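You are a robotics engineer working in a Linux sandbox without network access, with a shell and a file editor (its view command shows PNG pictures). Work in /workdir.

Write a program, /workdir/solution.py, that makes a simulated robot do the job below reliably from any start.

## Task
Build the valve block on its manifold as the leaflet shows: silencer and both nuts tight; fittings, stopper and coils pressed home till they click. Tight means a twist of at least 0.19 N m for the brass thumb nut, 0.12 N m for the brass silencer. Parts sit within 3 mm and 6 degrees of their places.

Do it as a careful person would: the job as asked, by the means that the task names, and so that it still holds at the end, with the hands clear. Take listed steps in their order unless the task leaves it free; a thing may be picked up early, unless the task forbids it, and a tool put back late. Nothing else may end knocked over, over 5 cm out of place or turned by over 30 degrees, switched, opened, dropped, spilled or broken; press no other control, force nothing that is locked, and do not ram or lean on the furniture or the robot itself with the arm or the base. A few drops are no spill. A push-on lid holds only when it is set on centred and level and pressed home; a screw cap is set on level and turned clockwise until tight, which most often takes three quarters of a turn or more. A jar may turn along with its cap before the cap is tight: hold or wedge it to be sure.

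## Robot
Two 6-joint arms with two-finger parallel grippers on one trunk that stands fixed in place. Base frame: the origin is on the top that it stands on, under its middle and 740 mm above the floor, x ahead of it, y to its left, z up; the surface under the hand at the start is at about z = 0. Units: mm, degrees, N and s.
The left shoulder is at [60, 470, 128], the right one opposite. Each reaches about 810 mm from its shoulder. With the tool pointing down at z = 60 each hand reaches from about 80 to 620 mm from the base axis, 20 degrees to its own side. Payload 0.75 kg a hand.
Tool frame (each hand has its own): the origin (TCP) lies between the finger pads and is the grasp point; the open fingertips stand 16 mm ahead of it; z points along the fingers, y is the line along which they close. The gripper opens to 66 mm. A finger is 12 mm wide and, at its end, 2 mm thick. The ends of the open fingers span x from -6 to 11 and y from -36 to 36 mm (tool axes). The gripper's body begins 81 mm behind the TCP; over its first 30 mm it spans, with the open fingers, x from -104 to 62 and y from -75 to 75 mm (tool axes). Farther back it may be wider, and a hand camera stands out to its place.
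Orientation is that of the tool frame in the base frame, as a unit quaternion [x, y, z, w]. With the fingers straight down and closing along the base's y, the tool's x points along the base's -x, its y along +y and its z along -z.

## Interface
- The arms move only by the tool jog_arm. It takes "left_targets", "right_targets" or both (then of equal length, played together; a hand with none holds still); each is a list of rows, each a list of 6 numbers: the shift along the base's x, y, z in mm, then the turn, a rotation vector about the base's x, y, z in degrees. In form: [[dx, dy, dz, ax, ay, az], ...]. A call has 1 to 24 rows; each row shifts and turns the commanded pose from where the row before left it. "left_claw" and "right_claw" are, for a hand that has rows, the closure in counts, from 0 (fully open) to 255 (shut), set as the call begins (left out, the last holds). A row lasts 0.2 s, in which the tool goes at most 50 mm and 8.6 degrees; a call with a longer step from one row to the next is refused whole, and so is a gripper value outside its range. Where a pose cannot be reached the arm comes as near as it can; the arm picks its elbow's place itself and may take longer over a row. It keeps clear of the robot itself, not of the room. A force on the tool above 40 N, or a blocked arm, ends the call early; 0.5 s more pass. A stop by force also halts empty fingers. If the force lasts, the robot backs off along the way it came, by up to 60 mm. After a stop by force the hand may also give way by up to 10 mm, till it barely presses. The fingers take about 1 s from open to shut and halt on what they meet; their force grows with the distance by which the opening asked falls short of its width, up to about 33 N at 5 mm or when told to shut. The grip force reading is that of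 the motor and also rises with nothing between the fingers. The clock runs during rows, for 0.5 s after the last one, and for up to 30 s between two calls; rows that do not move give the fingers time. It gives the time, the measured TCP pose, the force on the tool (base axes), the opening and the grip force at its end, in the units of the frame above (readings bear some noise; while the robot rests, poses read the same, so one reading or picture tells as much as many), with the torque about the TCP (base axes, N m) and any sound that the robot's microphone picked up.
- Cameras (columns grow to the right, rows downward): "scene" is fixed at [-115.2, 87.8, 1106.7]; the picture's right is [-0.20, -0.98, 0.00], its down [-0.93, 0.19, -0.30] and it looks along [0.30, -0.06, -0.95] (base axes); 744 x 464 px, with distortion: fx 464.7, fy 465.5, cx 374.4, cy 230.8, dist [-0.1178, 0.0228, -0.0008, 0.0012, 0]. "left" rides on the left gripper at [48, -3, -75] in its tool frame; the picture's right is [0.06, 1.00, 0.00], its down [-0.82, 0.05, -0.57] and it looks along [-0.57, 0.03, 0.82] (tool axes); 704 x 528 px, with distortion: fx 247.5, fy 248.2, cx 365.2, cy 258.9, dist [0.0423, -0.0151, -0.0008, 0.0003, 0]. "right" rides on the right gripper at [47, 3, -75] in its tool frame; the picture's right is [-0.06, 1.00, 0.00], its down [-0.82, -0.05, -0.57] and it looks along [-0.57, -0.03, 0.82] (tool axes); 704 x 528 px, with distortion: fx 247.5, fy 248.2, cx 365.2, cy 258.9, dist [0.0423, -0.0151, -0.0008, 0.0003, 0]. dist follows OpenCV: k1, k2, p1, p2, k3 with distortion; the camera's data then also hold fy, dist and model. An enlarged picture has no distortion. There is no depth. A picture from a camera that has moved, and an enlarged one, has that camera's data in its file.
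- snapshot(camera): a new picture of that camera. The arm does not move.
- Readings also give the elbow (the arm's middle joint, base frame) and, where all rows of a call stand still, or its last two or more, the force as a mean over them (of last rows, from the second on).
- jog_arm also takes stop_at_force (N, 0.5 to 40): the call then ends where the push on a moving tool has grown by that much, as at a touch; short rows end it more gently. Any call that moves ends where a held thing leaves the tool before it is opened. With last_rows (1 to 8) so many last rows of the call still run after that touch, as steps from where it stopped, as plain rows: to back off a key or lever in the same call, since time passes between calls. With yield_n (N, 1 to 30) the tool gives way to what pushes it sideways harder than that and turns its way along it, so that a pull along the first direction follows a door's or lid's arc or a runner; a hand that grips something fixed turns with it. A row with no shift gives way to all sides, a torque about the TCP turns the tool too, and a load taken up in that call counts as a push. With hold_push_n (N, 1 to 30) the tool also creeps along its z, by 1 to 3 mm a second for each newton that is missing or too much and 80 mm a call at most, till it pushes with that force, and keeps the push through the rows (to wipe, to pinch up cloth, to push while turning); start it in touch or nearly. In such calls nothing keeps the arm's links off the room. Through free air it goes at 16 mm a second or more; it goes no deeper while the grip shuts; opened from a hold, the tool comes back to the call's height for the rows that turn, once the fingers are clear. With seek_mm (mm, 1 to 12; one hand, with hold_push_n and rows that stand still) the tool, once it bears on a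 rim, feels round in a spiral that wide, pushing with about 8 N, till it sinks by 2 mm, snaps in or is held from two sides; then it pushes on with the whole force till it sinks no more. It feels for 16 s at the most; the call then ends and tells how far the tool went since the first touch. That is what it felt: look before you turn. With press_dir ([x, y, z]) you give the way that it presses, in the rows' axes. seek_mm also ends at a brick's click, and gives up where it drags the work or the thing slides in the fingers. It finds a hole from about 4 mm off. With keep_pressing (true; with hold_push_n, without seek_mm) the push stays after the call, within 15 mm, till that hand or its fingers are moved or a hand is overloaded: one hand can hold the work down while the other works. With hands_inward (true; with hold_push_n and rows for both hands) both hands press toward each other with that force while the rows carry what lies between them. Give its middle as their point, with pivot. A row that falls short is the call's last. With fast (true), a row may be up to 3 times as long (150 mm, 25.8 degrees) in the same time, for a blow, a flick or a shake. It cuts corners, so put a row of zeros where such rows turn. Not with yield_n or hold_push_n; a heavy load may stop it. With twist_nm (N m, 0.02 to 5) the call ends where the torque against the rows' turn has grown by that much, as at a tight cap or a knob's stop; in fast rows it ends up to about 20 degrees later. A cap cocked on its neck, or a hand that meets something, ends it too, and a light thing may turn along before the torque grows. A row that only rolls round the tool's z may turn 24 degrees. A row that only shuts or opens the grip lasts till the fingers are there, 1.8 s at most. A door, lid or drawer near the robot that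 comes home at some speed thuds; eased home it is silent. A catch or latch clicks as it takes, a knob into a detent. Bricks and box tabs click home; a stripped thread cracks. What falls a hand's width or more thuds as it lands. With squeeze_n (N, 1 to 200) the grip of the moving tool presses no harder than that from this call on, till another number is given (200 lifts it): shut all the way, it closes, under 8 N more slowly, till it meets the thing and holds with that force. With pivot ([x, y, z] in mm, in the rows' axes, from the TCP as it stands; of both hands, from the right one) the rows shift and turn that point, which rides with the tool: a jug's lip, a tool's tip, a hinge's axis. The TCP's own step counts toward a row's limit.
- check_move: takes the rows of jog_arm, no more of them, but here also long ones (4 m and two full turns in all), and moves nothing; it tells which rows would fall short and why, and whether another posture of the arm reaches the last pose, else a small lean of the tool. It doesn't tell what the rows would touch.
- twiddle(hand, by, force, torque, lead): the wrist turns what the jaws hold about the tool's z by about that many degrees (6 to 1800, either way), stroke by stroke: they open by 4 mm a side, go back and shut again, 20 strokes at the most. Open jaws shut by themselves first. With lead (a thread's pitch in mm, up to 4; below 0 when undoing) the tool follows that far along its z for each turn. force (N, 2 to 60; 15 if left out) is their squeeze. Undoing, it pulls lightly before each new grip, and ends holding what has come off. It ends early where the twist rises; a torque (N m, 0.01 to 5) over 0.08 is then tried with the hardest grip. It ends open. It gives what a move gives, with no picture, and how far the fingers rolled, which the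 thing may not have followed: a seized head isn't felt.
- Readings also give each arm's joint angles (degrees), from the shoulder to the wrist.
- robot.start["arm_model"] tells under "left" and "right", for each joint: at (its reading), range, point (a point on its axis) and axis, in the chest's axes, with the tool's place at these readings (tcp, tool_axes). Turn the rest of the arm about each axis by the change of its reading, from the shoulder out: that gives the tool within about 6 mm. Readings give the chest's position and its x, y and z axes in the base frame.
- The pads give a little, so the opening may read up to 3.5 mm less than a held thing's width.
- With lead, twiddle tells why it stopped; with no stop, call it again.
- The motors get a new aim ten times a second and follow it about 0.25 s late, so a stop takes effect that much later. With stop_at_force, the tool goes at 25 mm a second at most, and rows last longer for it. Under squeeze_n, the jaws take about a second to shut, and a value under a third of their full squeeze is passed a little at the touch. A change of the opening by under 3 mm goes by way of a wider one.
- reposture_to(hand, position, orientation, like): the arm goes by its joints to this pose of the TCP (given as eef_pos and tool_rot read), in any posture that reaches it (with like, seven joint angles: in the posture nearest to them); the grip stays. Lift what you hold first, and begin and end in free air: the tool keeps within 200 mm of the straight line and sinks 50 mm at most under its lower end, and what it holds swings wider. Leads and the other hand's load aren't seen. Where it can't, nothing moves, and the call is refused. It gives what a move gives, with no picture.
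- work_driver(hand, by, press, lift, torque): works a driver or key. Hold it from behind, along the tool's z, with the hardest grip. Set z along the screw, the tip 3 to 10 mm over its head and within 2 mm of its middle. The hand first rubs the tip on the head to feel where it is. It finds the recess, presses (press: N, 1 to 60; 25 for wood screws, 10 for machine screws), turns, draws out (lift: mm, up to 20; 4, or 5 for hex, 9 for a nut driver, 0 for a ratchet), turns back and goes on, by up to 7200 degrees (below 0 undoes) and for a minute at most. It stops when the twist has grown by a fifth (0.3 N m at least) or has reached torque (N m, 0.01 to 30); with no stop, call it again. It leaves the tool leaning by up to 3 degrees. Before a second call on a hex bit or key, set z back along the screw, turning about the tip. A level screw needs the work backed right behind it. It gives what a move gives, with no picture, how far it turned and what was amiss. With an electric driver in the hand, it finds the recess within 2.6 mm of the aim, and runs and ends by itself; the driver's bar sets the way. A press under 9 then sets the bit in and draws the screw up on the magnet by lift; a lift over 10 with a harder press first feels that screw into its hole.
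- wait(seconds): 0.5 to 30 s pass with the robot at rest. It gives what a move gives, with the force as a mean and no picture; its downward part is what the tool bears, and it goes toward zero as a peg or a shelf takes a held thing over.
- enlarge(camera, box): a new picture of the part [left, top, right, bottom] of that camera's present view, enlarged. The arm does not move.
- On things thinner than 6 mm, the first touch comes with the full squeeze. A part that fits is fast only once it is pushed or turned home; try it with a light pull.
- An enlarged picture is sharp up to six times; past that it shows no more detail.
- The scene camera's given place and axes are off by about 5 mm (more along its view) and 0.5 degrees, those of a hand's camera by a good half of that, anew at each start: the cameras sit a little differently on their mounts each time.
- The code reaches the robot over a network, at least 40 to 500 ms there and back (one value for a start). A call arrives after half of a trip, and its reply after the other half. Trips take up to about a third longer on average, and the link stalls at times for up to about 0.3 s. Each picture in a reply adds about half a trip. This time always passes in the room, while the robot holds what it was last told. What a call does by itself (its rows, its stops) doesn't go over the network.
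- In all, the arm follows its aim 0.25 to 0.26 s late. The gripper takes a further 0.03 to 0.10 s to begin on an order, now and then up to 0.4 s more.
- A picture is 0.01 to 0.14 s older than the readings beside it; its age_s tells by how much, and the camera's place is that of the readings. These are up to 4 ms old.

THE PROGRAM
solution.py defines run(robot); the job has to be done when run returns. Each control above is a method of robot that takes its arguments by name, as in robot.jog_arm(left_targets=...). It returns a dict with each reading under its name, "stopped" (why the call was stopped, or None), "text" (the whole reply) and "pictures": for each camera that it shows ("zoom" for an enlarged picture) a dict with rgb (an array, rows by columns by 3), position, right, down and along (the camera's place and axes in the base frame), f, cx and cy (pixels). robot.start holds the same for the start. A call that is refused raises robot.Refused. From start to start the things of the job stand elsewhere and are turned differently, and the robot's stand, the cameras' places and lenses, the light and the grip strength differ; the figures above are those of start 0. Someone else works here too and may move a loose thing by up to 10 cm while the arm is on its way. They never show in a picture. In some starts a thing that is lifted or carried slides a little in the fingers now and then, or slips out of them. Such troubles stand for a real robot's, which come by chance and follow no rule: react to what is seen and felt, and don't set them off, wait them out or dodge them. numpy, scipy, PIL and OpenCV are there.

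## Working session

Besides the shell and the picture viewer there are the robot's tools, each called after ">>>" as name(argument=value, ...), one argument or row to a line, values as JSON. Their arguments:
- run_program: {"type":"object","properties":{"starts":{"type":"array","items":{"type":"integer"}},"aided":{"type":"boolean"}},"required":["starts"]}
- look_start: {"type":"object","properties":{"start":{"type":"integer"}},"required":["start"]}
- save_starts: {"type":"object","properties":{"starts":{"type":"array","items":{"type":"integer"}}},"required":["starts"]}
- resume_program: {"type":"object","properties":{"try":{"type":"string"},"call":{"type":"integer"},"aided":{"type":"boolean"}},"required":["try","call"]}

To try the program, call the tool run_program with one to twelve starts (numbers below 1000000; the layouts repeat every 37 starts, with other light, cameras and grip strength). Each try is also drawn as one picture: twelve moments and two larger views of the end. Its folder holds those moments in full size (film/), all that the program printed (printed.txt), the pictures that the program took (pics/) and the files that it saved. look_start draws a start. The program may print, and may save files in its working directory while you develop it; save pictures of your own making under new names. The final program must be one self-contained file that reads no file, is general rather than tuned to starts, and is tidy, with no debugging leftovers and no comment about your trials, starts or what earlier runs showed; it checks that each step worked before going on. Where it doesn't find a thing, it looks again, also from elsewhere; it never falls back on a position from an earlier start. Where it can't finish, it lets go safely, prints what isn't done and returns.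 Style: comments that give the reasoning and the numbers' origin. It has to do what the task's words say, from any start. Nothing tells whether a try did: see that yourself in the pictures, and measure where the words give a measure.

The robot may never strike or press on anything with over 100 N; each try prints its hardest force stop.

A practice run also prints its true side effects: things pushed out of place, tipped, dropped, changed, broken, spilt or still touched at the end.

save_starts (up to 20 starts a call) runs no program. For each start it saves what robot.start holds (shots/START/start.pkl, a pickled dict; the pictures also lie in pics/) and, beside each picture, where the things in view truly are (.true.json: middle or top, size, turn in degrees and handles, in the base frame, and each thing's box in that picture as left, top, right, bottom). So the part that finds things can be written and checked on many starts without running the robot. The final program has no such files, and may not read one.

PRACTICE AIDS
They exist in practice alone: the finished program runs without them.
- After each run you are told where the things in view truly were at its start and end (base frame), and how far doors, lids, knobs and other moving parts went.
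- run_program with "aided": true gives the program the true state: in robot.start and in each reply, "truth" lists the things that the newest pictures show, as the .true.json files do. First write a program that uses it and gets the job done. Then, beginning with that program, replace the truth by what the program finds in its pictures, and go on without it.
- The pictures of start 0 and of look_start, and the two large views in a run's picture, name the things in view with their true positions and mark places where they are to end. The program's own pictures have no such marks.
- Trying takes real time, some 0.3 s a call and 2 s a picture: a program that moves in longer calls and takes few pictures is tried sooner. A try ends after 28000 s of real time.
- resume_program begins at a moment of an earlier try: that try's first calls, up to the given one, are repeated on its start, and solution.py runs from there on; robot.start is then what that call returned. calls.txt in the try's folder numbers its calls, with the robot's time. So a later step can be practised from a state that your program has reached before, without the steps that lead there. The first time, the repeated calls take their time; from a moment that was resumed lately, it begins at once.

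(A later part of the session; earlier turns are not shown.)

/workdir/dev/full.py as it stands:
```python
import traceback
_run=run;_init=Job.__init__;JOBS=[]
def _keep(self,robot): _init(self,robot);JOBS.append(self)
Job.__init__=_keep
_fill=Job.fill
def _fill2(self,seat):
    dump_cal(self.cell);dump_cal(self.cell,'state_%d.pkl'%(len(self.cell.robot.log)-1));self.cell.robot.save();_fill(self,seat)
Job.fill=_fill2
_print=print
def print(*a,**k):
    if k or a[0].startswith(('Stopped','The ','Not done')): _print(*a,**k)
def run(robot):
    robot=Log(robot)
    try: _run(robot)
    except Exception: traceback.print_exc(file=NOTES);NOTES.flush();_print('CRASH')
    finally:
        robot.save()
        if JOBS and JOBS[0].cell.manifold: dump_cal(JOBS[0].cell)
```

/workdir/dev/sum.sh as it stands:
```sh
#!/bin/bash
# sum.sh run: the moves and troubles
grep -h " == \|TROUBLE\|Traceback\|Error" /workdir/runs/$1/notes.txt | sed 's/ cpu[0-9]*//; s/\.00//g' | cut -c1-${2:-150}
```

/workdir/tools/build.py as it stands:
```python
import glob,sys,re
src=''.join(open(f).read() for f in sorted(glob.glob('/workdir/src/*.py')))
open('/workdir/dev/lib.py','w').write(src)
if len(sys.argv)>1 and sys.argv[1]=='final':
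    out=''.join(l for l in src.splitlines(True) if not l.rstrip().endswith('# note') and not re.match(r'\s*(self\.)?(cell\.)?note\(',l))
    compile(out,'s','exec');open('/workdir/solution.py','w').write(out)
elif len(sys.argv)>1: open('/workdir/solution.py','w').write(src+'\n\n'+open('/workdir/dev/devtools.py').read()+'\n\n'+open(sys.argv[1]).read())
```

```bash
cd /workdir; cp -r src bak/src_031; python3 tools/build.py dev/full.py
```

```text
(no output)
```

>>> run_program(
  starts=[49,79,200,201,202,203,204,205,206,207,208,209],
)

```text
start 49: the program ran to its end; ended at 1788 s after 1214 calls; force stops 0; side effects: none; picture: runs/031_start49/film.png
truly, at the start (base frame, mm): orange seal plate middle [337.0, 32.0, 4.0], turned 153.0 degrees; orange seal plate middle [234.0, 458.0, 4.0], turned -98.0 degrees; orange seal plate middle [268.0, 274.0, 4.0], turned -111.0 degrees; orange seal plate middle [68.0, 80.0, 4.0], turned -139.0 degrees; blue valve middle [179.0, 276.0, 23.0], turned 29.0 degrees; green valve middle [12.0, 274.0, 23.0], turned -150.0 degrees; yellow valve middle [181.0, 378.0, 23.0], turned -116.0 degrees; white blanking block middle [94.0, -39.0, 14.0], turned -45.0 degrees; clamping strap middle [358.0, 243.0, 5.0], turned -91.0 degrees; black coil middle [303.0, -173.0, 13.0], turned -166.0 degrees; black coil middle [108.0, -150.0, 13.0], turned -3.0 degrees; black coil middle [241.0, -308.0, 13.0], turned 129.0 degrees; brass thumb nut middle [415.0, -3.0, 9.0], turned 127.0 degrees; brass thumb nut middle [9.0, -246.0, 9.0], turned 102.0 degrees; blue air fitting middle [315.0, -438.0, 16.0], turned 42.0 degrees; blue air fitting middle [342.0, -231.0, 16.0], turned 73.0 degrees
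truly, at the end (base frame, mm): orange seal plate middle [261.0, -41.0, 30.0], turned -90.0 degrees; orange seal plate middle [261.0, 1.0, 30.0], turned -90.0 degrees; orange seal plate middle [261.0, 43.0, 30.0], turned -90.0 degrees; orange seal plate middle [261.0, -83.0, 30.0], turned -90.0 degrees; blue valve middle [261.0, 43.0, 57.0], turned -90.0 degrees; green valve middle [261.0, 1.0, 57.0], turned -90.0 degrees; yellow valve middle [261.0, -41.0, 57.0], turned -91.0 degrees; white blanking block middle [261.0, -83.0, 48.0], turned 90.0 degrees; clamping strap middle [248.0, -19.0, 67.0], turned -90.0 degrees; black coil middle [277.0, -41.0, 75.0], turned 89.0 degrees; black coil middle [277.0, 43.0, 75.0], turned 88.0 degrees; black coil middle [277.0, 1.0, 75.0], turned 84.0 degrees; brass thumb nut middle [249.0, 80.0, 81.0], turned -117.0 degrees; brass thumb nut middle [249.0, -120.0, 81.0], turned 22.0 degrees; blue air fitting middle [213.0, 1.0, 32.0], turned 117.0 degrees; blue air fitting middle [213.0, -41.0, 32.0], turned -38.0 degrees
The valve block is built.

start 79: the program ran to its end; ended at 1620 s after 1034 calls; force stops 0; side effects: none; picture: runs/031_start79/film.png
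truly, at the start (base frame, mm): orange seal plate middle [371.0, 115.0, 4.0], turned 173.0 degrees; orange seal plate middle [218.0, -30.0, 4.0], turned -178.0 degrees; orange seal plate middle [132.0, 261.0, 4.0], turned -147.0 degrees; orange seal plate middle [368.0, 327.0, 4.0], turned 91.0 degrees; blue valve middle [291.0, 197.0, 23.0], turned 68.0 degrees; green valve middle [638.0, 156.0, 23.0], turned 55.0 degrees; yellow valve middle [175.0, 57.0, 23.0], turned -5.0 degrees; white blanking block middle [259.0, 279.0, 14.0], turned -144.0 degrees; clamping strap middle [490.0, 157.0, 5.0], turned 91.0 degrees; black coil middle [242.0, -226.0, 13.0], turned -50.0 degrees; black coil middle [396.0, -302.0, 13.0], turned -118.0 degrees; black coil middle [121.0, -246.0, 13.0], turned 16.0 degrees; brass thumb nut middle [477.0, -181.0, 9.0], turned 73.0 degrees; brass thumb nut middle [495.0, -284.0, 9.0], turned -118.0 degrees; blue air fitting middle [219.0, -160.0, 16.0], turned -129.0 degrees; blue air fitting middle [362.0, -406.0, 16.0], turned 61.0 degrees
truly, at the end (base frame, mm): orange seal plate middle [361.0, -183.0, 30.0], turned -90.0 degrees; orange seal plate middle [361.0, -57.0, 30.0], turned 90.0 degrees; orange seal plate middle [361.0, -99.0, 30.0], turned 90.0 degrees; orange seal plate middle [361.0, -141.0, 30.0], turned -90.0 degrees; blue valve middle [361.0, -57.0, 57.0], turned -91.0 degrees; green valve middle [361.0, -99.0, 57.0], turned -90.0 degrees; yellow valve middle [361.0, -141.0, 57.0], turned -90.0 degrees; white blanking block middle [361.0, -183.0, 48.0], turned -90.0 degrees; clamping strap middle [348.0, -121.0, 67.0], turned 90.0 degrees; black coil middle [377.0, -99.0, 75.0], turned -103.0 degrees; black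 coil middle [377.0, -141.0, 75.0], turned -108.0 degrees; black coil middle [377.0, -57.0, 75.0], turned 102.0 degrees; brass thumb nut middle [349.0, -20.0, 81.0], turned 38.0 degrees; brass thumb nut middle [349.0, -220.0, 81.0], turned -167.0 degrees; blue air fitting middle [313.0, -99.0, 32.0], turned -150.0 degrees; blue air fitting middle [313.0, -141.0, 32.0], turned 93.0 degrees
The valve block is built.

start 200: the program ran to its end; ended at 1550 s after 1030 calls; force stops 0; side effects: none; picture: runs/031_start200/film.png
truly, at the start (base frame, mm): orange seal plate middle [202.0, 18.0, 4.0], turned -104.0 degrees; orange seal plate middle [402.0, 289.0, 4.0], turned 111.0 degrees; orange seal plate middle [500.0, 258.0, 4.0], turned -22.0 degrees; orange seal plate middle [209.0, 292.0, 4.0], turned -133.0 degrees; blue valve middle [243.0, 419.0, 23.0], turned 80.0 degrees; green valve middle [404.0, 163.0, 23.0], turned -46.0 degrees; yellow valve middle [329.0, 162.0, 23.0], turned 173.0 degrees; white blanking block middle [454.0, 87.0, 14.0], turned 159.0 degrees; clamping strap middle [400.0, 424.0, 5.0], turned -150.0 degrees; black coil middle [221.0, -137.0, 13.0], turned 158.0 degrees; black coil middle [473.0, -72.0, 13.0], turned -33.0 degrees; black coil middle [267.0, 23.0, 13.0], turned -88.0 degrees; brass thumb nut middle [474.0, -143.0, 9.0], turned -11.0 degrees; brass thumb nut middle [564.0, -302.0, 9.0], turned 155.0 degrees; blue air fitting middle [376.0, -253.0, 16.0], turned 166.0 degrees; blue air fitting middle [488.0, -199.0, 16.0], turned 162.0 degrees
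truly, at the end (base frame, mm): orange seal plate middle [361.0, -41.0, 30.0], turned 90.0 degrees; orange seal plate middle [361.0, 1.0, 30.0], turned 90.0 degrees; orange seal plate middle [361.0, -83.0, 30.0], turned -90.0 degrees; orange seal plate middle [361.0, 43.0, 30.0], turned -89.0 degrees; blue valve middle [360.0, 44.0, 57.0], turned -90.0 degrees; green valve middle [361.0, 1.0, 57.0], turned -90.0 degrees; yellow valve middle [361.0, -41.0, 57.0], turned -90.0 degrees; white blanking block middle [361.0, -83.0, 48.0], turned -90.0 degrees; clamping strap middle [348.0, -19.0, 67.0], turned 90.0 degrees; black coil middle [377.0, 1.0, 75.0], turned 99.0 degrees; black coil middle [377.0, -41.0, 75.0], turned -78.0 degrees; black coil middle [376.0, 44.0, 75.0], turned -103.0 degrees; brass thumb nut middle [349.0, 80.0, 81.0], turned 12.0 degrees; brass thumb nut middle [349.0, -120.0, 81.0], turned -102.0 degrees; blue air fitting middle [313.0, 43.0, 32.0], turned -149.0 degrees; blue air fitting middle [313.0, -41.0, 32.0], turned 162.0 degrees
The valve block is built.

start 201: the program ran to its end; ended at 1571 s after 1105 calls; force stops 0; side effects: none; picture: runs/031_start201/film.png
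truly, at the start (base frame, mm): orange seal plate middle [300.0, 423.0, 4.0], turned -140.0 degrees; orange seal plate middle [434.0, 108.0, 4.0], turned 43.0 degrees; orange seal plate middle [458.0, 431.0, 4.0], turned 159.0 degrees; orange seal plate middle [421.0, 183.0, 4.0], turned -69.0 degrees; blue valve middle [101.0, 35.0, 23.0], turned 15.0 degrees; green valve middle [449.0, -4.0, 23.0], turned -52.0 degrees; yellow valve middle [447.0, 283.0, 23.0], turned 118.0 degrees; white blanking block middle [66.0, 336.0, 14.0], turned 19.0 degrees; clamping strap middle [159.0, 251.0, 5.0], turned 9.0 degrees; black coil middle [149.0, -31.0, 13.0], turned -19.0 degrees; black coil middle [456.0, -274.0, 13.0], turned 14.0 degrees; black coil middle [419.0, -357.0, 13.0], turned 160.0 degrees; brass thumb nut middle [373.0, 133.0, 9.0], turned 177.0 degrees; brass thumb nut middle [156.0, -310.0, 9.0], turned -112.0 degrees; blue air fitting middle [296.0, -230.0, 16.0], turned -57.0 degrees; blue air fitting middle [395.0, -220.0, 16.0], turned 28.0 degrees
truly, at the end (base frame, mm): orange seal plate middle [311.0, 1.0, 30.0], turned -90.0 degrees; orange seal plate middle [311.0, 43.0, 30.0], turned -90.0 degrees; orange seal plate middle [311.0, -41.0, 30.0], turned 89.0 degrees; orange seal plate middle [311.0, -83.0, 30.0], turned -91.0 degrees; blue valve middle [311.0, 43.0, 57.0], turned -90.0 degrees; green valve middle [311.0, 1.0, 57.0], turned -91.0 degrees; yellow valve middle [311.0, -41.0, 57.0], turned -90.0 degrees; white blanking block middle [311.0, -83.0, 48.0], turned 90.0 degrees; clamping strap middle [298.0, -19.0, 67.0], turned -90.0 degrees; black coil middle [327.0, 43.0, 75.0], turned 32.0 degrees; black coil middle [327.0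, -41.0, 75.0], turned -65.0 degrees; black coil middle [327.0, 1.0, 75.0], turned 133.0 degrees; brass thumb nut middle [299.0, 80.0, 81.0], turned 103.0 degrees; brass thumb nut middle [299.0, -120.0, 81.0], turned -146.0 degrees; blue air fitting middle [263.0, 1.0, 32.0], turned -32.0 degrees; blue air fitting middle [263.0, 43.0, 32.0], turned 56.0 degrees
The valve block is built.

start 202: the program ran to its end; ended at 1634 s after 1078 calls; force stops 0; side effects: none; picture: runs/031_start202/film.png
truly, at the start (base frame, mm): orange seal plate middle [110.0, 179.0, 4.0], turned 77.0 degrees; orange seal plate middle [511.0, 370.0, 4.0], turned 144.0 degrees; orange seal plate middle [362.0, 146.0, 4.0], turned 126.0 degrees; orange seal plate middle [8.0, 299.0, 4.0], turned -141.0 degrees; blue valve middle [335.0, 253.0, 23.0], turned -165.0 degrees; green valve middle [368.0, 523.0, 23.0], turned -161.0 degrees; yellow valve middle [291.0, 358.0, 23.0], turned -157.0 degrees; white blanking block middle [355.0, -25.0, 14.0], turned 130.0 degrees; clamping strap middle [406.0, 363.0, 5.0], turned -94.0 degrees; black coil middle [342.0, -105.0, 13.0], turned -164.0 degrees; black coil middle [125.0, 40.0, 13.0], turned -69.0 degrees; black coil middle [110.0, -218.0, 13.0], turned 55.0 degrees; brass thumb nut middle [267.0, -372.0, 9.0], turned -16.0 degrees; brass thumb nut middle [504.0, -221.0, 9.0], turned 177.0 degrees; blue air fitting middle [89.0, -327.0, 16.0], turned -16.0 degrees; blue air fitting middle [288.0, -150.0, 16.0], turned 116.0 degrees
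truly, at the end (base frame, mm): orange seal plate middle [261.0, 143.0, 30.0], turned 90.0 degrees; orange seal plate middle [261.0, 17.0, 30.0], turned 90.0 degrees; orange seal plate middle [261.0, 101.0, 30.0], turned 90.0 degrees; orange seal plate middle [261.0, 59.0, 30.0], turned -90.0 degrees; blue valve middle [261.0, 143.0, 57.0], turned -90.0 degrees; green valve middle [261.0, 101.0, 57.0], turned -90.0 degrees; yellow valve middle [261.0, 59.0, 57.0], turned -90.0 degrees; white blanking block middle [261.0, 17.0, 48.0], turned 90.0 degrees; clamping strap middle [248.0, 81.0, 67.0], turned -90.0 degrees; black coil middle [277.0, 101.0, 75.0], turned -107.0 degrees; black coil middle [277.0, 143.0, 75.0], turned -60.0 degrees; black coil middle [277.0, 59.0, 75.0], turned -19.0 degrees; brass thumb nut middle [249.0, -20.0, 81.0], turned -22.0 degrees; brass thumb nut middle [249.0, 180.0, 81.0], turned -175.0 degrees; blue air fitting middle [213.0, 59.0, 32.0], turned -76.0 degrees; blue air fitting middle [213.0, 101.0, 32.0], turned 143.0 degrees
The valve block is built.

start 203: the program ran to its end; ended at 1599 s after 978 calls; force stops 0; side effects: none; picture: runs/031_start203/film.png
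truly, at the start (base frame, mm): orange seal plate middle [155.0, -43.0, 4.0], turned 179.0 degrees; orange seal plate middle [177.0, 375.0, 4.0], turned -40.0 degrees; orange seal plate middle [363.0, 205.0, 4.0], turned -60.0 degrees; orange seal plate middle [291.0, 422.0, 4.0], turned -5.0 degrees; blue valve middle [453.0, 269.0, 23.0], turned -64.0 degrees; green valve middle [357.0, 518.0, 23.0], turned 9.0 degrees; yellow valve middle [281.0, 336.0, 23.0], turned 63.0 degrees; white blanking block middle [129.0, 138.0, 14.0], turned 41.0 degrees; clamping strap middle [416.0, -8.0, 5.0], turned -120.0 degrees; black coil middle [390.0, -202.0, 13.0], turned 9.0 degrees; black coil middle [347.0, -203.0, 13.0], turned 63.0 degrees; black coil middle [104.0, -132.0, 13.0], turned -114.0 degrees; brass thumb nut middle [379.0, 127.0, 9.0], turned 64.0 degrees; brass thumb nut middle [355.0, -352.0, 9.0], turned 27.0 degrees; blue air fitting middle [459.0, -239.0, 16.0], turned 158.0 degrees; blue air fitting middle [189.0, -111.0, 16.0], turned -46.0 degrees
truly, at the end (base frame, mm): orange seal plate middle [311.0, 51.0, 30.0], turned -90.0 degrees; orange seal plate middle [311.0, -33.0, 30.0], turned -89.0 degrees; orange seal plate middle [311.0, 93.0, 30.0], turned -90.0 degrees; orange seal plate middle [311.0, 9.0, 30.0], turned 90.0 degrees; blue valve middle [311.0, 93.0, 57.0], turned -91.0 degrees; green valve middle [311.0, 51.0, 57.0], turned -90.0 degrees; yellow valve middle [311.0, 9.0, 57.0], turned -90.0 degrees; white blanking block middle [311.0, -33.0, 48.0], turned 90.0 degrees; clamping strap middle [298.0, 29.0, 67.0], turned -90.0 degrees; black coil middle [327.0, 9.0, 75.0], turned -36.0 degrees; black coil middle [327.0, 51.0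, 75.0], turned 32.0 degrees; black coil middle [327.0, 93.0, 75.0], turned 134.0 degrees; brass thumb nut middle [299.0, 130.0, 81.0], turned -28.0 degrees; brass thumb nut middle [299.0, -70.0, 81.0], turned 25.0 degrees; blue air fitting middle [263.0, 9.0, 32.0], turned 156.0 degrees; blue air fitting middle [263.0, 93.0, 32.0], turned -49.0 degrees
The valve block is built.

start 204: the program ran to its end; ended at 1566 s after 1119 calls; force stops 0; side effects: none; picture: runs/031_start204/film.png
truly, at the start (base frame, mm): orange seal plate middle [329.0, 65.0, 4.0], turned -1.0 degrees; orange seal plate middle [181.0, 516.0, 4.0], turned -169.0 degrees; orange seal plate middle [123.0, 327.0, 4.0], turned 99.0 degrees; orange seal plate middle [361.0, 494.0, 4.0], turned 53.0 degrees; blue valve middle [93.0, 232.0, 23.0], turned -67.0 degrees; green valve middle [45.0, 110.0, 23.0], turned -85.0 degrees; yellow valve middle [401.0, 55.0, 23.0], turned 116.0 degrees; white blanking block middle [210.0, 374.0, 14.0], turned -132.0 degrees; clamping strap middle [376.0, 261.0, 5.0], turned -93.0 degrees; black coil middle [319.0, -175.0, 13.0], turned 45.0 degrees; black coil middle [252.0, -285.0, 13.0], turned -44.0 degrees; black coil middle [392.0, -140.0, 13.0], turned 72.0 degrees; brass thumb nut middle [369.0, -244.0, 9.0], turned 51.0 degrees; brass thumb nut middle [364.0, -83.0, 9.0], turned -149.0 degrees; blue air fitting middle [-4.0, -183.0, 16.0], turned 18.0 degrees; blue air fitting middle [130.0, -355.0, 16.0], turned 137.0 degrees
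truly, at the end (base frame, mm): orange seal plate middle [261.0, 51.0, 30.0], turned 89.0 degrees; orange seal plate middle [261.0, -33.0, 30.0], turned -90.0 degrees; orange seal plate middle [261.0, 9.0, 30.0], turned -91.0 degrees; orange seal plate middle [261.0, 93.0, 30.0], turned 89.0 degrees; blue valve middle [261.0, 93.0, 57.0], turned -90.0 degrees; green valve middle [261.0, 51.0, 57.0], turned -90.0 degrees; yellow valve middle [261.0, 9.0, 57.0], turned -90.0 degrees; white blanking block middle [268.0, 233.0, 14.0], turned -29.0 degrees; clamping strap middle [376.0, 261.0, 5.0], turned -93.0 degrees; black coil middle [319.0, -175.0, 13.0], turned 45.0 degrees; black coil middle [252.0, -285.0, 13.0], turned -44.0 degrees; black coil middle [392.0, -140.0, 13.0], turned 72.0 degrees; brass thumb nut middle [369.0, -244.0, 9.0], turned 51.0 degrees; brass thumb nut middle [364.0, -83.0, 9.0], turned -149.0 degrees; blue air fitting middle [213.0, 51.0, 32.0], turned 0.0 degrees; blue air fitting middle [213.0, 9.0, 32.0], turned 142.0 degrees
Stopped: the blanking block could not be fitted.
Not done: blanking block, strap, left nut, right nut, coil 1, coil 2, coil 3.

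start 205: the program ran to its end; ended at 1689 s after 1096 calls; force stops 0; side effects: none; picture: runs/031_start205/film.png
truly, at the start (base frame, mm): orange seal plate middle [131.0, 283.0, 4.0], turned 30.0 degrees; orange seal plate middle [260.0, 120.0, 4.0], turned 14.0 degrees; orange seal plate middle [230.0, 422.0, 4.0], turned -142.0 degrees; orange seal plate middle [302.0, 426.0, 4.0], turned -33.0 degrees; blue valve middle [259.0, 286.0, 23.0], turned -178.0 degrees; green valve middle [208.0, 46.0, 23.0], turned 147.0 degrees; yellow valve middle [326.0, 343.0, 23.0], turned 52.0 degrees; white blanking block middle [543.0, 290.0, 14.0], turned 27.0 degrees; clamping strap middle [407.0, 189.0, 5.0], turned 125.0 degrees; black coil middle [222.0, -33.0, 13.0], turned -89.0 degrees; black coil middle [487.0, -51.0, 13.0], turned 65.0 degrees; black coil middle [264.0, -69.0, 13.0], turned -27.0 degrees; brass thumb nut middle [226.0, -201.0, 9.0], turned 162.0 degrees; brass thumb nut middle [481.0, -243.0, 9.0], turned 91.0 degrees; blue air fitting middle [113.0, -292.0, 16.0], turned -68.0 degrees; blue air fitting middle [509.0, -171.0, 16.0], turned 53.0 degrees
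truly, at the end (base frame, mm): orange seal plate middle [361.0, 43.0, 30.0], turned 90.0 degrees; orange seal plate middle [361.0, 1.0, 30.0], turned 89.0 degrees; orange seal plate middle [361.0, -83.0, 30.0], turned 90.0 degrees; orange seal plate middle [361.0, -41.0, 30.0], turned 90.0 degrees; blue valve middle [360.0, 44.0, 57.0], turned -90.0 degrees; green valve middle [361.0, 1.0, 57.0], turned -91.0 degrees; yellow valve middle [361.0, -41.0, 57.0], turned -91.0 degrees; white blanking block middle [361.0, -83.0, 48.0], turned 90.0 degrees; clamping strap middle [348.0, -19.0, 67.0], turned 90.0 degrees; black coil middle [376.0, 44.0, 75.0], turned -28.0 degrees; black coil middle [377.0, -41.0, 75.0], turned 21.0 degrees; black coil middle [377.0, 1.0, 75.0], turned -41.0 degrees; brass thumb nut middle [349.0, -120.0, 81.0], turned 76.0 degrees; brass thumb nut middle [349.0, 80.0, 81.0], turned 103.0 degrees; blue air fitting middle [313.0, 1.0, 32.0], turned -72.0 degrees; blue air fitting middle [313.0, -41.0, 32.0], turned 40.0 degrees
The valve block is built.

start 206: the program ran to its end; ended at 1911 s after 1324 calls; force stops 0; side effects: none; picture: runs/031_start206/film.png
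truly, at the start (base frame, mm): orange seal plate middle [366.0, 524.0, 4.0], turned 134.0 degrees; orange seal plate middle [453.0, 185.0, 4.0], turned -115.0 degrees; orange seal plate middle [158.0, 313.0, 4.0], turned 71.0 degrees; orange seal plate middle [178.0, 382.0, 4.0], turned -122.0 degrees; blue valve middle [233.0, 86.0, 23.0], turned -137.0 degrees; green valve middle [367.0, 268.0, 23.0], turned 178.0 degrees; yellow valve middle [226.0, 198.0, 23.0], turned -112.0 degrees; white blanking block middle [345.0, 342.0, 14.0], turned 76.0 degrees; clamping strap middle [432.0, 364.0, 5.0], turned 87.0 degrees; black coil middle [440.0, 43.0, 13.0], turned 175.0 degrees; black coil middle [238.0, -30.0, 13.0], turned -171.0 degrees; black coil middle [414.0, -164.0, 13.0], turned -58.0 degrees; brass thumb nut middle [454.0, -12.0, 9.0], turned -113.0 degrees; brass thumb nut middle [469.0, -172.0, 9.0], turned -5.0 degrees; blue air fitting middle [428.0, 126.0, 16.0], turned 123.0 degrees; blue air fitting middle [337.0, -192.0, 16.0], turned 150.0 degrees
truly, at the end (base frame, mm): orange seal plate middle [361.0, 143.0, 30.0], turned 90.0 degrees; orange seal plate middle [361.0, 59.0, 30.0], turned -90.0 degrees; orange seal plate middle [361.0, 101.0, 30.0], turned 91.0 degrees; orange seal plate middle [361.0, 17.0, 30.0], turned -89.0 degrees; blue valve middle [361.0, 143.0, 57.0], turned -90.0 degrees; green valve middle [361.0, 101.0, 57.0], turned -89.0 degrees; yellow valve middle [361.0, 59.0, 57.0], turned -90.0 degrees; white blanking block middle [361.0, 17.0, 48.0], turned -91.0 degrees; clamping strap middle [348.0, 81.0, 67.0], turned 90.0 degrees; black coil middle [377.0, 101.0, 75.0], turned -170.0 degrees; black coil middle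 [377.0, 143.0, 75.0], turned -114.0 degrees; black coil middle [377.0, 59.0, 75.0], turned 43.0 degrees; brass thumb nut middle [349.0, 180.0, 81.0], turned -149.0 degrees; brass thumb nut middle [349.0, -20.0, 81.0], turned -6.0 degrees; blue air fitting middle [313.0, 143.0, 32.0], turned 89.0 degrees; blue air fitting middle [313.0, 59.0, 32.0], turned -172.0 degrees
The valve block is built.

start 207: the program ran to its end; ended at 1668 s after 1271 calls; force stops 0; side effects: none; picture: runs/031_start207/film.png
truly, at the start (base frame, mm): orange seal plate middle [112.0, 282.0, 4.0], turned 95.0 degrees; orange seal plate middle [213.0, 125.0, 4.0], turned 92.0 degrees; orange seal plate middle [268.0, 342.0, 4.0], turned -55.0 degrees; orange seal plate middle [232.0, 219.0, 4.0], turned -108.0 degrees; blue valve middle [468.0, 159.0, 23.0], turned 9.0 degrees; green valve middle [344.0, 272.0, 23.0], turned -102.0 degrees; yellow valve middle [318.0, 476.0, 23.0], turned -88.0 degrees; white blanking block middle [383.0, 546.0, 14.0], turned 95.0 degrees; clamping strap middle [442.0, 420.0, 5.0], turned -90.0 degrees; black coil middle [138.0, -258.0, 13.0], turned -172.0 degrees; black coil middle [175.0, -5.0, 13.0], turned 21.0 degrees; black coil middle [330.0, -119.0, 13.0], turned -101.0 degrees; brass thumb nut middle [320.0, -350.0, 9.0], turned -28.0 degrees; brass thumb nut middle [393.0, -87.0, 9.0], turned -18.0 degrees; blue air fitting middle [441.0, -52.0, 16.0], turned -131.0 degrees; blue air fitting middle [473.0, -189.0, 16.0], turned -34.0 degrees
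truly, at the end (base frame, mm): orange seal plate middle [361.0, 17.0, 30.0], turned 90.0 degrees; orange seal plate middle [361.0, 101.0, 30.0], turned 89.0 degrees; orange seal plate middle [361.0, 59.0, 30.0], turned -91.0 degrees; orange seal plate middle [361.0, 143.0, 30.0], turned -91.0 degrees; blue valve middle [361.0, 143.0, 57.0], turned -90.0 degrees; green valve middle [361.0, 102.0, 57.0], turned -90.0 degrees; yellow valve middle [361.0, 59.0, 57.0], turned -90.0 degrees; white blanking block middle [361.0, 17.0, 48.0], turned -90.0 degrees; clamping strap middle [348.0, 81.0, 67.0], turned -90.0 degrees; black coil middle [377.0, 59.0, 75.0], turned -98.0 degrees; black coil middle [377.0, 144.0, 75.0], turned 175.0 degrees; black coil middle [377.0, 102.0, 75.0], turned 18.0 degrees; brass thumb nut middle [349.0, -20.0, 81.0], turned -29.0 degrees; brass thumb nut middle [349.0, 180.0, 81.0], turned -51.0 degrees; blue air fitting middle [313.0, 143.0, 32.0], turned -71.0 degrees; blue air fitting middle [313.0, 101.0, 32.0], turned -6.0 degrees
The valve block is built.

start 208: the program ran to its end; ended at 1792 s after 1081 calls; force stops 0; side effects: none; picture: runs/031_start208/film.png
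truly, at the start (base frame, mm): orange seal plate middle [239.0, 512.0, 4.0], turned -176.0 degrees; orange seal plate middle [411.0, 375.0, 4.0], turned 177.0 degrees; orange seal plate middle [188.0, 153.0, 4.0], turned 116.0 degrees; orange seal plate middle [265.0, 212.0, 4.0], turned -16.0 degrees; blue valve middle [34.0, 278.0, 23.0], turned -23.0 degrees; green valve middle [440.0, 3.0, 23.0], turned -61.0 degrees; yellow valve middle [399.0, 468.0, 23.0], turned 148.0 degrees; white blanking block middle [403.0, 116.0, 14.0], turned -135.0 degrees; clamping strap middle [386.0, 290.0, 5.0], turned 176.0 degrees; black coil middle [418.0, -90.0, 13.0], turned -150.0 degrees; black coil middle [217.0, -64.0, 13.0], turned -180.0 degrees; black coil middle [341.0, -178.0, 13.0], turned 15.0 degrees; brass thumb nut middle [126.0, -174.0, 9.0], turned 38.0 degrees; brass thumb nut middle [398.0, -161.0, 9.0], turned 167.0 degrees; blue air fitting middle [33.0, -325.0, 16.0], turned 57.0 degrees; blue air fitting middle [376.0, -84.0, 16.0], turned 24.0 degrees
truly, at the end (base frame, mm): orange seal plate middle [311.0, -33.0, 30.0], turned 90.0 degrees; orange seal plate middle [311.0, 93.0, 30.0], turned -90.0 degrees; orange seal plate middle [311.0, 9.0, 30.0], turned 90.0 degrees; orange seal plate middle [311.0, 51.0, 30.0], turned 90.0 degrees; blue valve middle [311.0, 93.0, 57.0], turned -90.0 degrees; green valve middle [311.0, 51.0, 57.0], turned -91.0 degrees; yellow valve middle [311.0, 9.0, 57.0], turned -91.0 degrees; white blanking block middle [311.0, -33.0, 48.0], turned 90.0 degrees; clamping strap middle [298.0, 31.0, 67.0], turned 90.0 degrees; black coil middle [327.0, 51.0, 75.0], turned -180.0 degrees; black coil middle [327.0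, 93.0, 75.0], turned 161.0 degrees; black coil middle [327.0, 9.0, 75.0], turned -29.0 degrees; brass thumb nut middle [299.0, -70.0, 81.0], turned -10.0 degrees; brass thumb nut middle [299.0, 130.0, 81.0], turned -167.0 degrees; blue air fitting middle [263.0, 9.0, 32.0], turned 26.0 degrees; blue air fitting middle [263.0, 51.0, 32.0], turned 97.0 degrees
The valve block is built.

start 209: the program ran to its end; ended at 1790 s after 1078 calls; force stops 0; side effects: none; picture: runs/031_start209/film.png
truly, at the start (base frame, mm): orange seal plate middle [254.0, 100.0, 4.0], turned 31.0 degrees; orange seal plate middle [356.0, 215.0, 4.0], turned 169.0 degrees; orange seal plate middle [330.0, 364.0, 4.0], turned -108.0 degrees; orange seal plate middle [234.0, 459.0, 4.0], turned 108.0 degrees; blue valve middle [418.0, 149.0, 23.0], turned -4.0 degrees; green valve middle [507.0, 110.0, 23.0], turned 34.0 degrees; yellow valve middle [475.0, 421.0, 23.0], turned 82.0 degrees; white blanking block middle [143.0, 71.0, 14.0], turned -111.0 degrees; clamping strap middle [495.0, 275.0, 5.0], turned -96.0 degrees; black coil middle [115.0, -80.0, 13.0], turned 45.0 degrees; black coil middle [472.0, -444.0, 13.0], turned -52.0 degrees; black coil middle [361.0, -276.0, 13.0], turned -106.0 degrees; brass thumb nut middle [470.0, -223.0, 9.0], turned -104.0 degrees; brass thumb nut middle [332.0, -213.0, 9.0], turned -125.0 degrees; blue air fitting middle [475.0, -117.0, 16.0], turned 139.0 degrees; blue air fitting middle [410.0, -249.0, 16.0], turned -37.0 degrees
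truly, at the end (base frame, mm): orange seal plate middle [361.0, 1.0, 30.0], turned 89.0 degrees; orange seal plate middle [361.0, -41.0, 30.0], turned -91.0 degrees; orange seal plate middle [361.0, 43.0, 30.0], turned -91.0 degrees; orange seal plate middle [361.0, -83.0, 30.0], turned -90.0 degrees; blue valve middle [361.0, 43.0, 57.0], turned -90.0 degrees; green valve middle [361.0, 1.0, 57.0], turned -91.0 degrees; yellow valve middle [361.0, -41.0, 57.0], turned -91.0 degrees; white blanking block middle [361.0, -83.0, 48.0], turned -90.0 degrees; clamping strap middle [348.0, -19.0, 67.0], turned -90.0 degrees; black coil middle [377.0, 43.0, 75.0], turned 103.0 degrees; black coil middle [377.0, 1.0, 75.0], turned -52.0 degrees; black coil middle [377.0, -41.0, 75.0], turned -137.0 degrees; brass thumb nut middle [349.0, -120.0, 81.0], turned -123.0 degrees; brass thumb nut middle [349.0, 80.0, 81.0], turned -159.0 degrees; blue air fitting middle [313.0, -41.0, 32.0], turned 156.0 degrees; blue air fitting middle [313.0, 43.0, 32.0], turned 8.0 degrees
The valve block is built.
```

```bash
cd /workdir/dev; ./sum.sh 031_start204 | tail -45; for s in 49 79 200 201 202 203 205 206 207 208 209; do echo "--- $s"; grep -h "TROUBLE" ../runs/031_start$s/notes.txt | cut -c1-140; done
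```

```text
c123 t156 == silencer silencer @(158.8 12.3 -0.7 h0 t0) left lean 0 w 23.60 cost 4.62 home
c302 t426 == fitting 1 fitting @(130.1 68.4 -0.9 h-0 t0) left lean 0 w 15 cost 1.22 home
c335 t476 == fitting 2 fitting @(-3.8 -180.4 -0.6 h-0 t0) right lean 0 w 15 cost 1.68 home
c366 t518 == fitting 3 fitting @(130.6 -355.6 -1.0 h0 t0) right lean 15 w 15 cost 20.13 home
c389 t549 == stopper stopper @(366.3 -342.5 -0.8 h-0 t0) right lean 0 w 15 cost 5.10 home
c410 t582 == seal 1 seal @(365.8 493.1 0.1 h143 t0) left lean 5 w 22 cost 13.41 home
c434 t625 == seal 2 seal @(331.0 65.2 -0.1 h89 t0) left lean 0 w 22 cost 6.93 home
c493 t665 == seal 3 seal @(126.8 328.1 0.8 h9 t0) left lean 0 w 56 cost 25.80 @(350.0 120.0 0.0 h-90 t0)
c518 t706 == seal 3 seal @(348.2 119.7 0.0 h-90 t0) left lean 0 w 22 cost 2.46 home
c548 t743 == seal 4 seal @(186.0 517.2 0.3 h100 t0) left lean 15 w 56 cost 34.29 home
c581 t781 == blue valve blue valve @(96.2 234.8 -1.8 h22 t0) left lean 0 w 56 cost 4.73 home
c620 t830 == green valve green valve @(46.7 112.2 -1.2 h5 t0) left lean 0 w 56 cost 10.30 home
c646 t868 == yellow valve yellow valve @(405.0 55.6 -1.3 h-154 t0) left lean 0 w 22 cost 3.53 home
c655 t885 TROUBLE the yellow valve slipped out of the fingers
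c661 t894 == yellow valve yellow valve @(408.9 58.9 0.5 h162 t1) left lean 0 w 22 cost 4.28 home
c711 t939 == blanking block blanking block @(213.9 374.1 0.8 h138 t0) left lean 0 w 22 cost 8.67 home
c722 t961 TROUBLE the blanking block slipped out of the fingers
c737 t969 == blanking block blanking block @(222.8 405.9 9.9 h47 t90) left lean 55 w 56 cost 54.73 @(380.0 150.0 0.0 h180 t0)
c741 t980 TROUBLE the blanking block does not lie as it seemed to
c760 t985 == blanking block blanking block @(241.6 425.4 11.6 h-133 t89) left lean 110 w 56 cost 100.20 @(122.0 186.9 10.9 h-150 t90)
c765 t998 TROUBLE the blanking block does not lie as it seemed to
c776 t1003 == blanking block blanking block @(222.5 404.3 11.7 h47 t92) left lean 55 w 56 cost 55.33 @(380.0 150.0 0.0 h180 t0)
c802 t1053 == blanking block blanking block @(376.1 167.7 10.9 h60 t90) left lean 90 w 56 cost 91.50 @(122.0 186.9 10.9 h-150 t90)
c805 t1057 TROUBLE no blanking block is to be made out at its place
c826 t1078 == blanking block blanking block @(391.1 190.6 -0.0 h154 t0) left lean 0 w 56 cost 5.57 home
c832 t1092 TROUBLE the fingers shut to 59 mm on the blanking block
c851 t1113 == blanking block blanking block @(380.8 173.0 9.7 h58 t90) left lean 90 w 56 cost 91.56 @(122.0 186.9 10.9 h-150 t90)
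c855 t1124 TROUBLE no blanking block is to be made out at its place
c887 t1166 == blanking block blanking block @(381.7 170.8 22.1 h60 t99) left lean 110 w 56 cost 106.79 @(122.0 186.9 10.9 h-150 t90)
c907 t1208 == blanking block blanking block @(121.1 188.9 10.9 h-150 t90) left lean 55 w 56 cost 54.74 @(380.0 150.0 0.0 h180 t0)
c930 t1251 == blanking block blanking block @(376.5 168.9 10.9 h60 t90) left lean 90 w 56 cost 91.49 @(122.0 186.9 10.9 h-150 t90)
c933 t1255 TROUBLE no blanking block is to be made out at its place
c986 t1324 == blanking block blanking block @(391.3 191.7 -0.7 h155 t0) left lean 0 w 56 cost 5.89 home
c1026 t1399 TROUBLE the blanking block did not go in
c1038 t1417 == blanking block blanking block @(378.4 33.7 0.0 h-30 t0) left lean 0 w 56 cost 7.77 home
c1042 t1425 TROUBLE the blanking block does not lie as it seemed to
c1045 t1431 == blanking block blanking block @(365.0 7.1 10.9 h60 t91) left lean 90 w 56 cost 92.14 @(122.0 186.9 10.9 h-150 t90)
c1065 t1464 == blanking block blanking block @(120.9 189.0 10.9 h-150 t90) left lean 55 w 56 cost 56.65 @(380.0 150.0 0.0 h180 t0)
c1090 t1513 == blanking block blanking block @(382.0 128.8 10.9 h90 t90) left lean 40 w 56 cost 57.46 @(260.0 240.0 0.0 h-120 t0)
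c1111 t1552 == blanking block blanking block @(256.2 241.7 0.0 h-120 t0) left lean 0 w 56 cost 6.94 home
c1113 t1555 TROUBLE the blanking block is gone from its place
--- 49
c447 t621 cpu34 TROUBLE the fitting did not go in
--- 79
c472 t711 cpu45 TROUBLE the seal is gone from its place
--- 200
--- 201
--- 202
c517 t704 cpu41 TROUBLE the blue valve slipped out of the fingers
--- 203
--- 205
c518 t732 cpu40 TROUBLE the blue valve slipped out of the fingers
c556 t795 cpu53 TROUBLE the blue valve slipped out of the fingers
c736 t1107 cpu77 TROUBLE the thumb nut slipped out of the fingers
--- 206
c635 t884 cpu50 TROUBLE the blanking block slipped out of the fingers
c643 t896 cpu53 TROUBLE the blanking block is gone from its place
--- 207
--- 208
--- 209
c511 t827 cpu49 TROUBLE the blue valve does not lie as it seemed to
```

```bash
cd /workdir/dev; cat heard.py; python3 heard.py 031; cat tw4.py; python3 tw4.py 031
```

```text
# heard.py RUN..: the sounds of each start, in order, under the seat being worked on
import sys,glob,pickle,re
for pat in sys.argv[1:]:
  for d in sorted(glob.glob('/workdir/runs/%s*'%pat)):
    log=pickle.load(open(d+'/log.pkl','rb'));marks=[]
    for l in open(d+'/notes.txt'):
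        m=re.match(r'c(\d+) .*? == (silencer|stopper|strap|\w+ \w+)',l)
        if m: marks.append((int(m[1]),m[2].replace('fitting ','f').replace('coil ','c').replace('stopper','st')))
    out=[]
    for i,(n,k,r) in enumerate(log):
        h=r.get('heard') if isinstance(r,dict) else None
        if h: out.append('%s:%s'%(([m for c,m in marks if c<i] or ['-'])[-1],h.replace('snap','S')))
    print(d.split('/')[-1][2:],' '.join(out))
1_start200 f1:S f2:S f3:S st:S c1:S c2:S c3:S
1_start201 f1:S f2:S f3:S st:S c1:S c2:S c3:S
1_start202 f1:S f2:S f3:S st:S c1:S c2:S c3:S
1_start203 f1:S f2:S f3:S st:S c1:S c2:S c3:S
1_start204 f1:S f2:S f3:S st:S
1_start205 f1:S f2:S f3:S st:S c1:S c2:S c3:S
1_start206 f1:S f2:S f3:S st:S c1:S c2:S c3:S
1_start207 f1:S f2:S f3:S st:S c1:S c2:S c3:S
1_start208 f1:S f2:S f3:S st:S c1:S c2:S c3:S
1_start209 f1:S f2:S f3:S st:S c1:S c2:S c3:S
1_start49 f1:S f2:S f3:S st:S c1:S c2:S c3:S
1_start79 f1:S f2:S f3:S st:S c1:S c2:S c3:S
import sys,glob,re
for d in sorted(glob.glob('/workdir/runs/%s*'%sys.argv[1])):
    print('##',d.split('/')[-1])
    for l in open(d+'/notes.txt'):
        if ' twists ' in l:
            g=re.findall(r'\[([^\]]*)\]',l)
            print(l.split()[0],' | '.join(' '.join(x.split()) for x in g[2:])[-170:])
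## 031_start200
c247 0.23 0.3 5. | 0.26 0.33 3. | 0.26 0.32 5. | -0.27 0.3 0.33 0.32
c808 0.26 0.35 4. | 0.25 0.37 5. | 0.23 0.35 6. | 0.42 0.35 0.37 0.35
c956 0.04 0.06 1. | 0.2 0.28 5. | 0.22 0.31 7. | 0.21 0.28 6. | 0.29 0.35 4. | 0.43 0.28 0.31 0.28 0.35
## 031_start201
c282 0.21 0.24 4. | 0.17 0.26 4. | 0.16 0.21 4. | -0.18 0.24 0.26 0.21
c771 0.22 0.29 6. | 0.16 0.24 7. | 0.16 0.31 7. | 0.77 0.29 0.24 0.31
c1002  | 0.15 0.22 7. | 0.11 0.23 6. | 0.13 0.24 7. | 0.11 0.21 6. | 0.14 0.21 3. | 0.13 0.22 6. | 0.13 0.23 6. | 0.86 0.26 0.21 0.2 0.22 0.2 0.22 0.23 0.24 0.21 0.21 0.22 0.23
## 031_start202
c267 0.07 0.1 1. | 0.35 0.42 2. | 0.35 0.45 4. | 0.35 0.4 3. | 0.51 0.42 0.45 0.4
c802 0.32 0.42 3. | 0.28 0.43 7. | 0.28 0.44 6. | 0.57 0.42 0.43 0.44
c960 0.05 0.08 1. | 0.02 0.05 1. | 0.3 0.38 6. | 0.27 0.44 5. | 0.21 0.39 6. | 0.26 0.38 0.44 0.39
## 031_start203
c244 0.25 0.31 3. | 0.26 0.3 2. | 0.28 0.38 3. | 0.72 0.31 0.3 0.38
c749 0.22 0.35 6. | 0.23 0.32 6. | 0.22 0.36 5. | 0.83 0.35 0.32 0.36
c870 0.21 0.36 4. | 0.21 0.31 5. | 0.21 0.35 6. | 0.94 0.36 0.31 0.35
## 031_start204
c296 0.25 0.36 3. | 0.26 0.33 5. | 0.23 0.32 3. | -0.16 0.36 0.33 0.32
## 031_start205
c257 0.06 0.09 1. | 0.21 0.28 5. | 0.19 0.3 4. | 0.19 0.27 4. | -0.03 0.28 0.3 0.27
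c862 0.31 0.36 4. | 0.18 0.27 5. | 0.17 0.32 5. | 0.8 0.36 0.27 0.32
c1016 0.03 0.05 1. | 0.18 0.29 5. | 0.18 0.29 6. | 0.19 0.3 5. | 0.17 0.28 6. | 0.52 0.29 0.29 0.3 0.28
## 031_start206
c312 0.16 0.2 5. | 0.15 0.18 6. | 0.15 0.17 4. | 0.17 0.21 4. | 0.15 0.19 5. | 0.16 0.22 5. | 0.96 0.2 0.18 0.17 0.21 0.19 0.22
c959  1. | 0.16 0.25 4. | 0.23 0.29 6. | 0.14 0.25 6. | 0.15 0.24 4. | 0.14 0.19 6. | 0.15 0.26 5. | 0.13 0.21 5. | 0.17 0.28 6. | 0.54 0.25 0.29 0.25 0.24 0.19 0.26 0.21 0.28
c1201  0.13 0.21 7. | 0.15 0.26 6. | 0.14 0.22 5. | 0.16 0.28 6. | 0.16 0.23 5. | 0.15 0.21 6. | 0.16 0.28 7. | 0.15 0.24 5. | 0.83 0.24 0.21 0.26 0.22 0.28 0.23 0.21 0.28 0.24
## 031_start207
c246 0.24 0.36 4. | 0.22 0.3 2. | 0.23 0.34 4. | 0.95 0.36 0.3 0.34
c839  0.02 0.04 1. | 0.03 0.05 1. | 0.03 0.05 1. | 0.04 0.06 1. | 0.05 0.06 1. | 0.03 0.04 1. | 0.05 0.06 1. | 0.23 0.32 4. | 0.22 0.31 6. | 0.21 0.31 8. | 0.56 0.32 0.31 0.31
c970 0.27 0.34 5. | 0.24 0.35 6. | 0.22 0.34 6. | 0.47 0.34 0.35 0.34
## 031_start208
c287 0.02 0.03 1. | 0.2 0.29 3. | 0.2 0.3 4. | 0.21 0.25 4. | 0.51 0.29 0.3 0.25
c874 0.01 0.03 1. | 0.03 0.05 1. | 0.19 0.34 5. | 0.17 0.35 6. | 0.2 0.36 7. | 0.3 0.34 0.35 0.36
c1003 0.18 0.27 6. | 0.21 0.34 7. | 0.28 0.37 5. | 0.38 0.27 0.34 0.37
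## 031_start209
c269 0.2 0.31 4. | 0.2 0.31 4. | 0.29 0.37 3. | -0.13 0.31 0.31 0.37
c808 0.03 0.05 1. | 0.03 0.05 1. | 0.17 0.25 4. | 0.33 0.43 4. | 0.28 0.41 5. | 0.23 0.25 0.43 0.41
c998 0.01 0.03 2. | 0.02 0.05 1. | 0.02 0.04 1. | 0.03 0.04 1. | 0.01 0.02 1. | 0.03 0.04 2. | 0.26 0.36 5. | 0.29 0.42 5. | 0.26 0.41 6. | -0.19 0.36 0.42 0.41
## 031_start49
c272 0.28 0.33 4. | 0.26 0.33 5. | 0.29 0.33 3. | 1.38 0.33 0.33 0.33
c961 0.05 0.07 1. | 0.24 0.34 6. | 0.22 0.39 4. | 0.23 0.35 7. | 0.82 0.34 0.39 0.35
c1109 0.02 0.05 1. | 0.2 0.31 5. | 0.33 0.4 7. | 0.28 0.37 7. | 0.61 0.31 0.4 0.37
## 031_start79
c258 0.26 0.35 2. | 0.23 0.31 4. | 0.24 0.32 2. | 0.33 0.35 0.31 0.32
c826 0.01 0.02 1. | 0.26 0.38 6. | 0.24 0.36 5. | 0.27 0.42 3. | 0.56 0.38 0.36 0.42
c955 0.31 0.4 4. | 0.23 0.38 5. | 0.24 0.4 6. | 0.34 0.4 0.38 0.4
```

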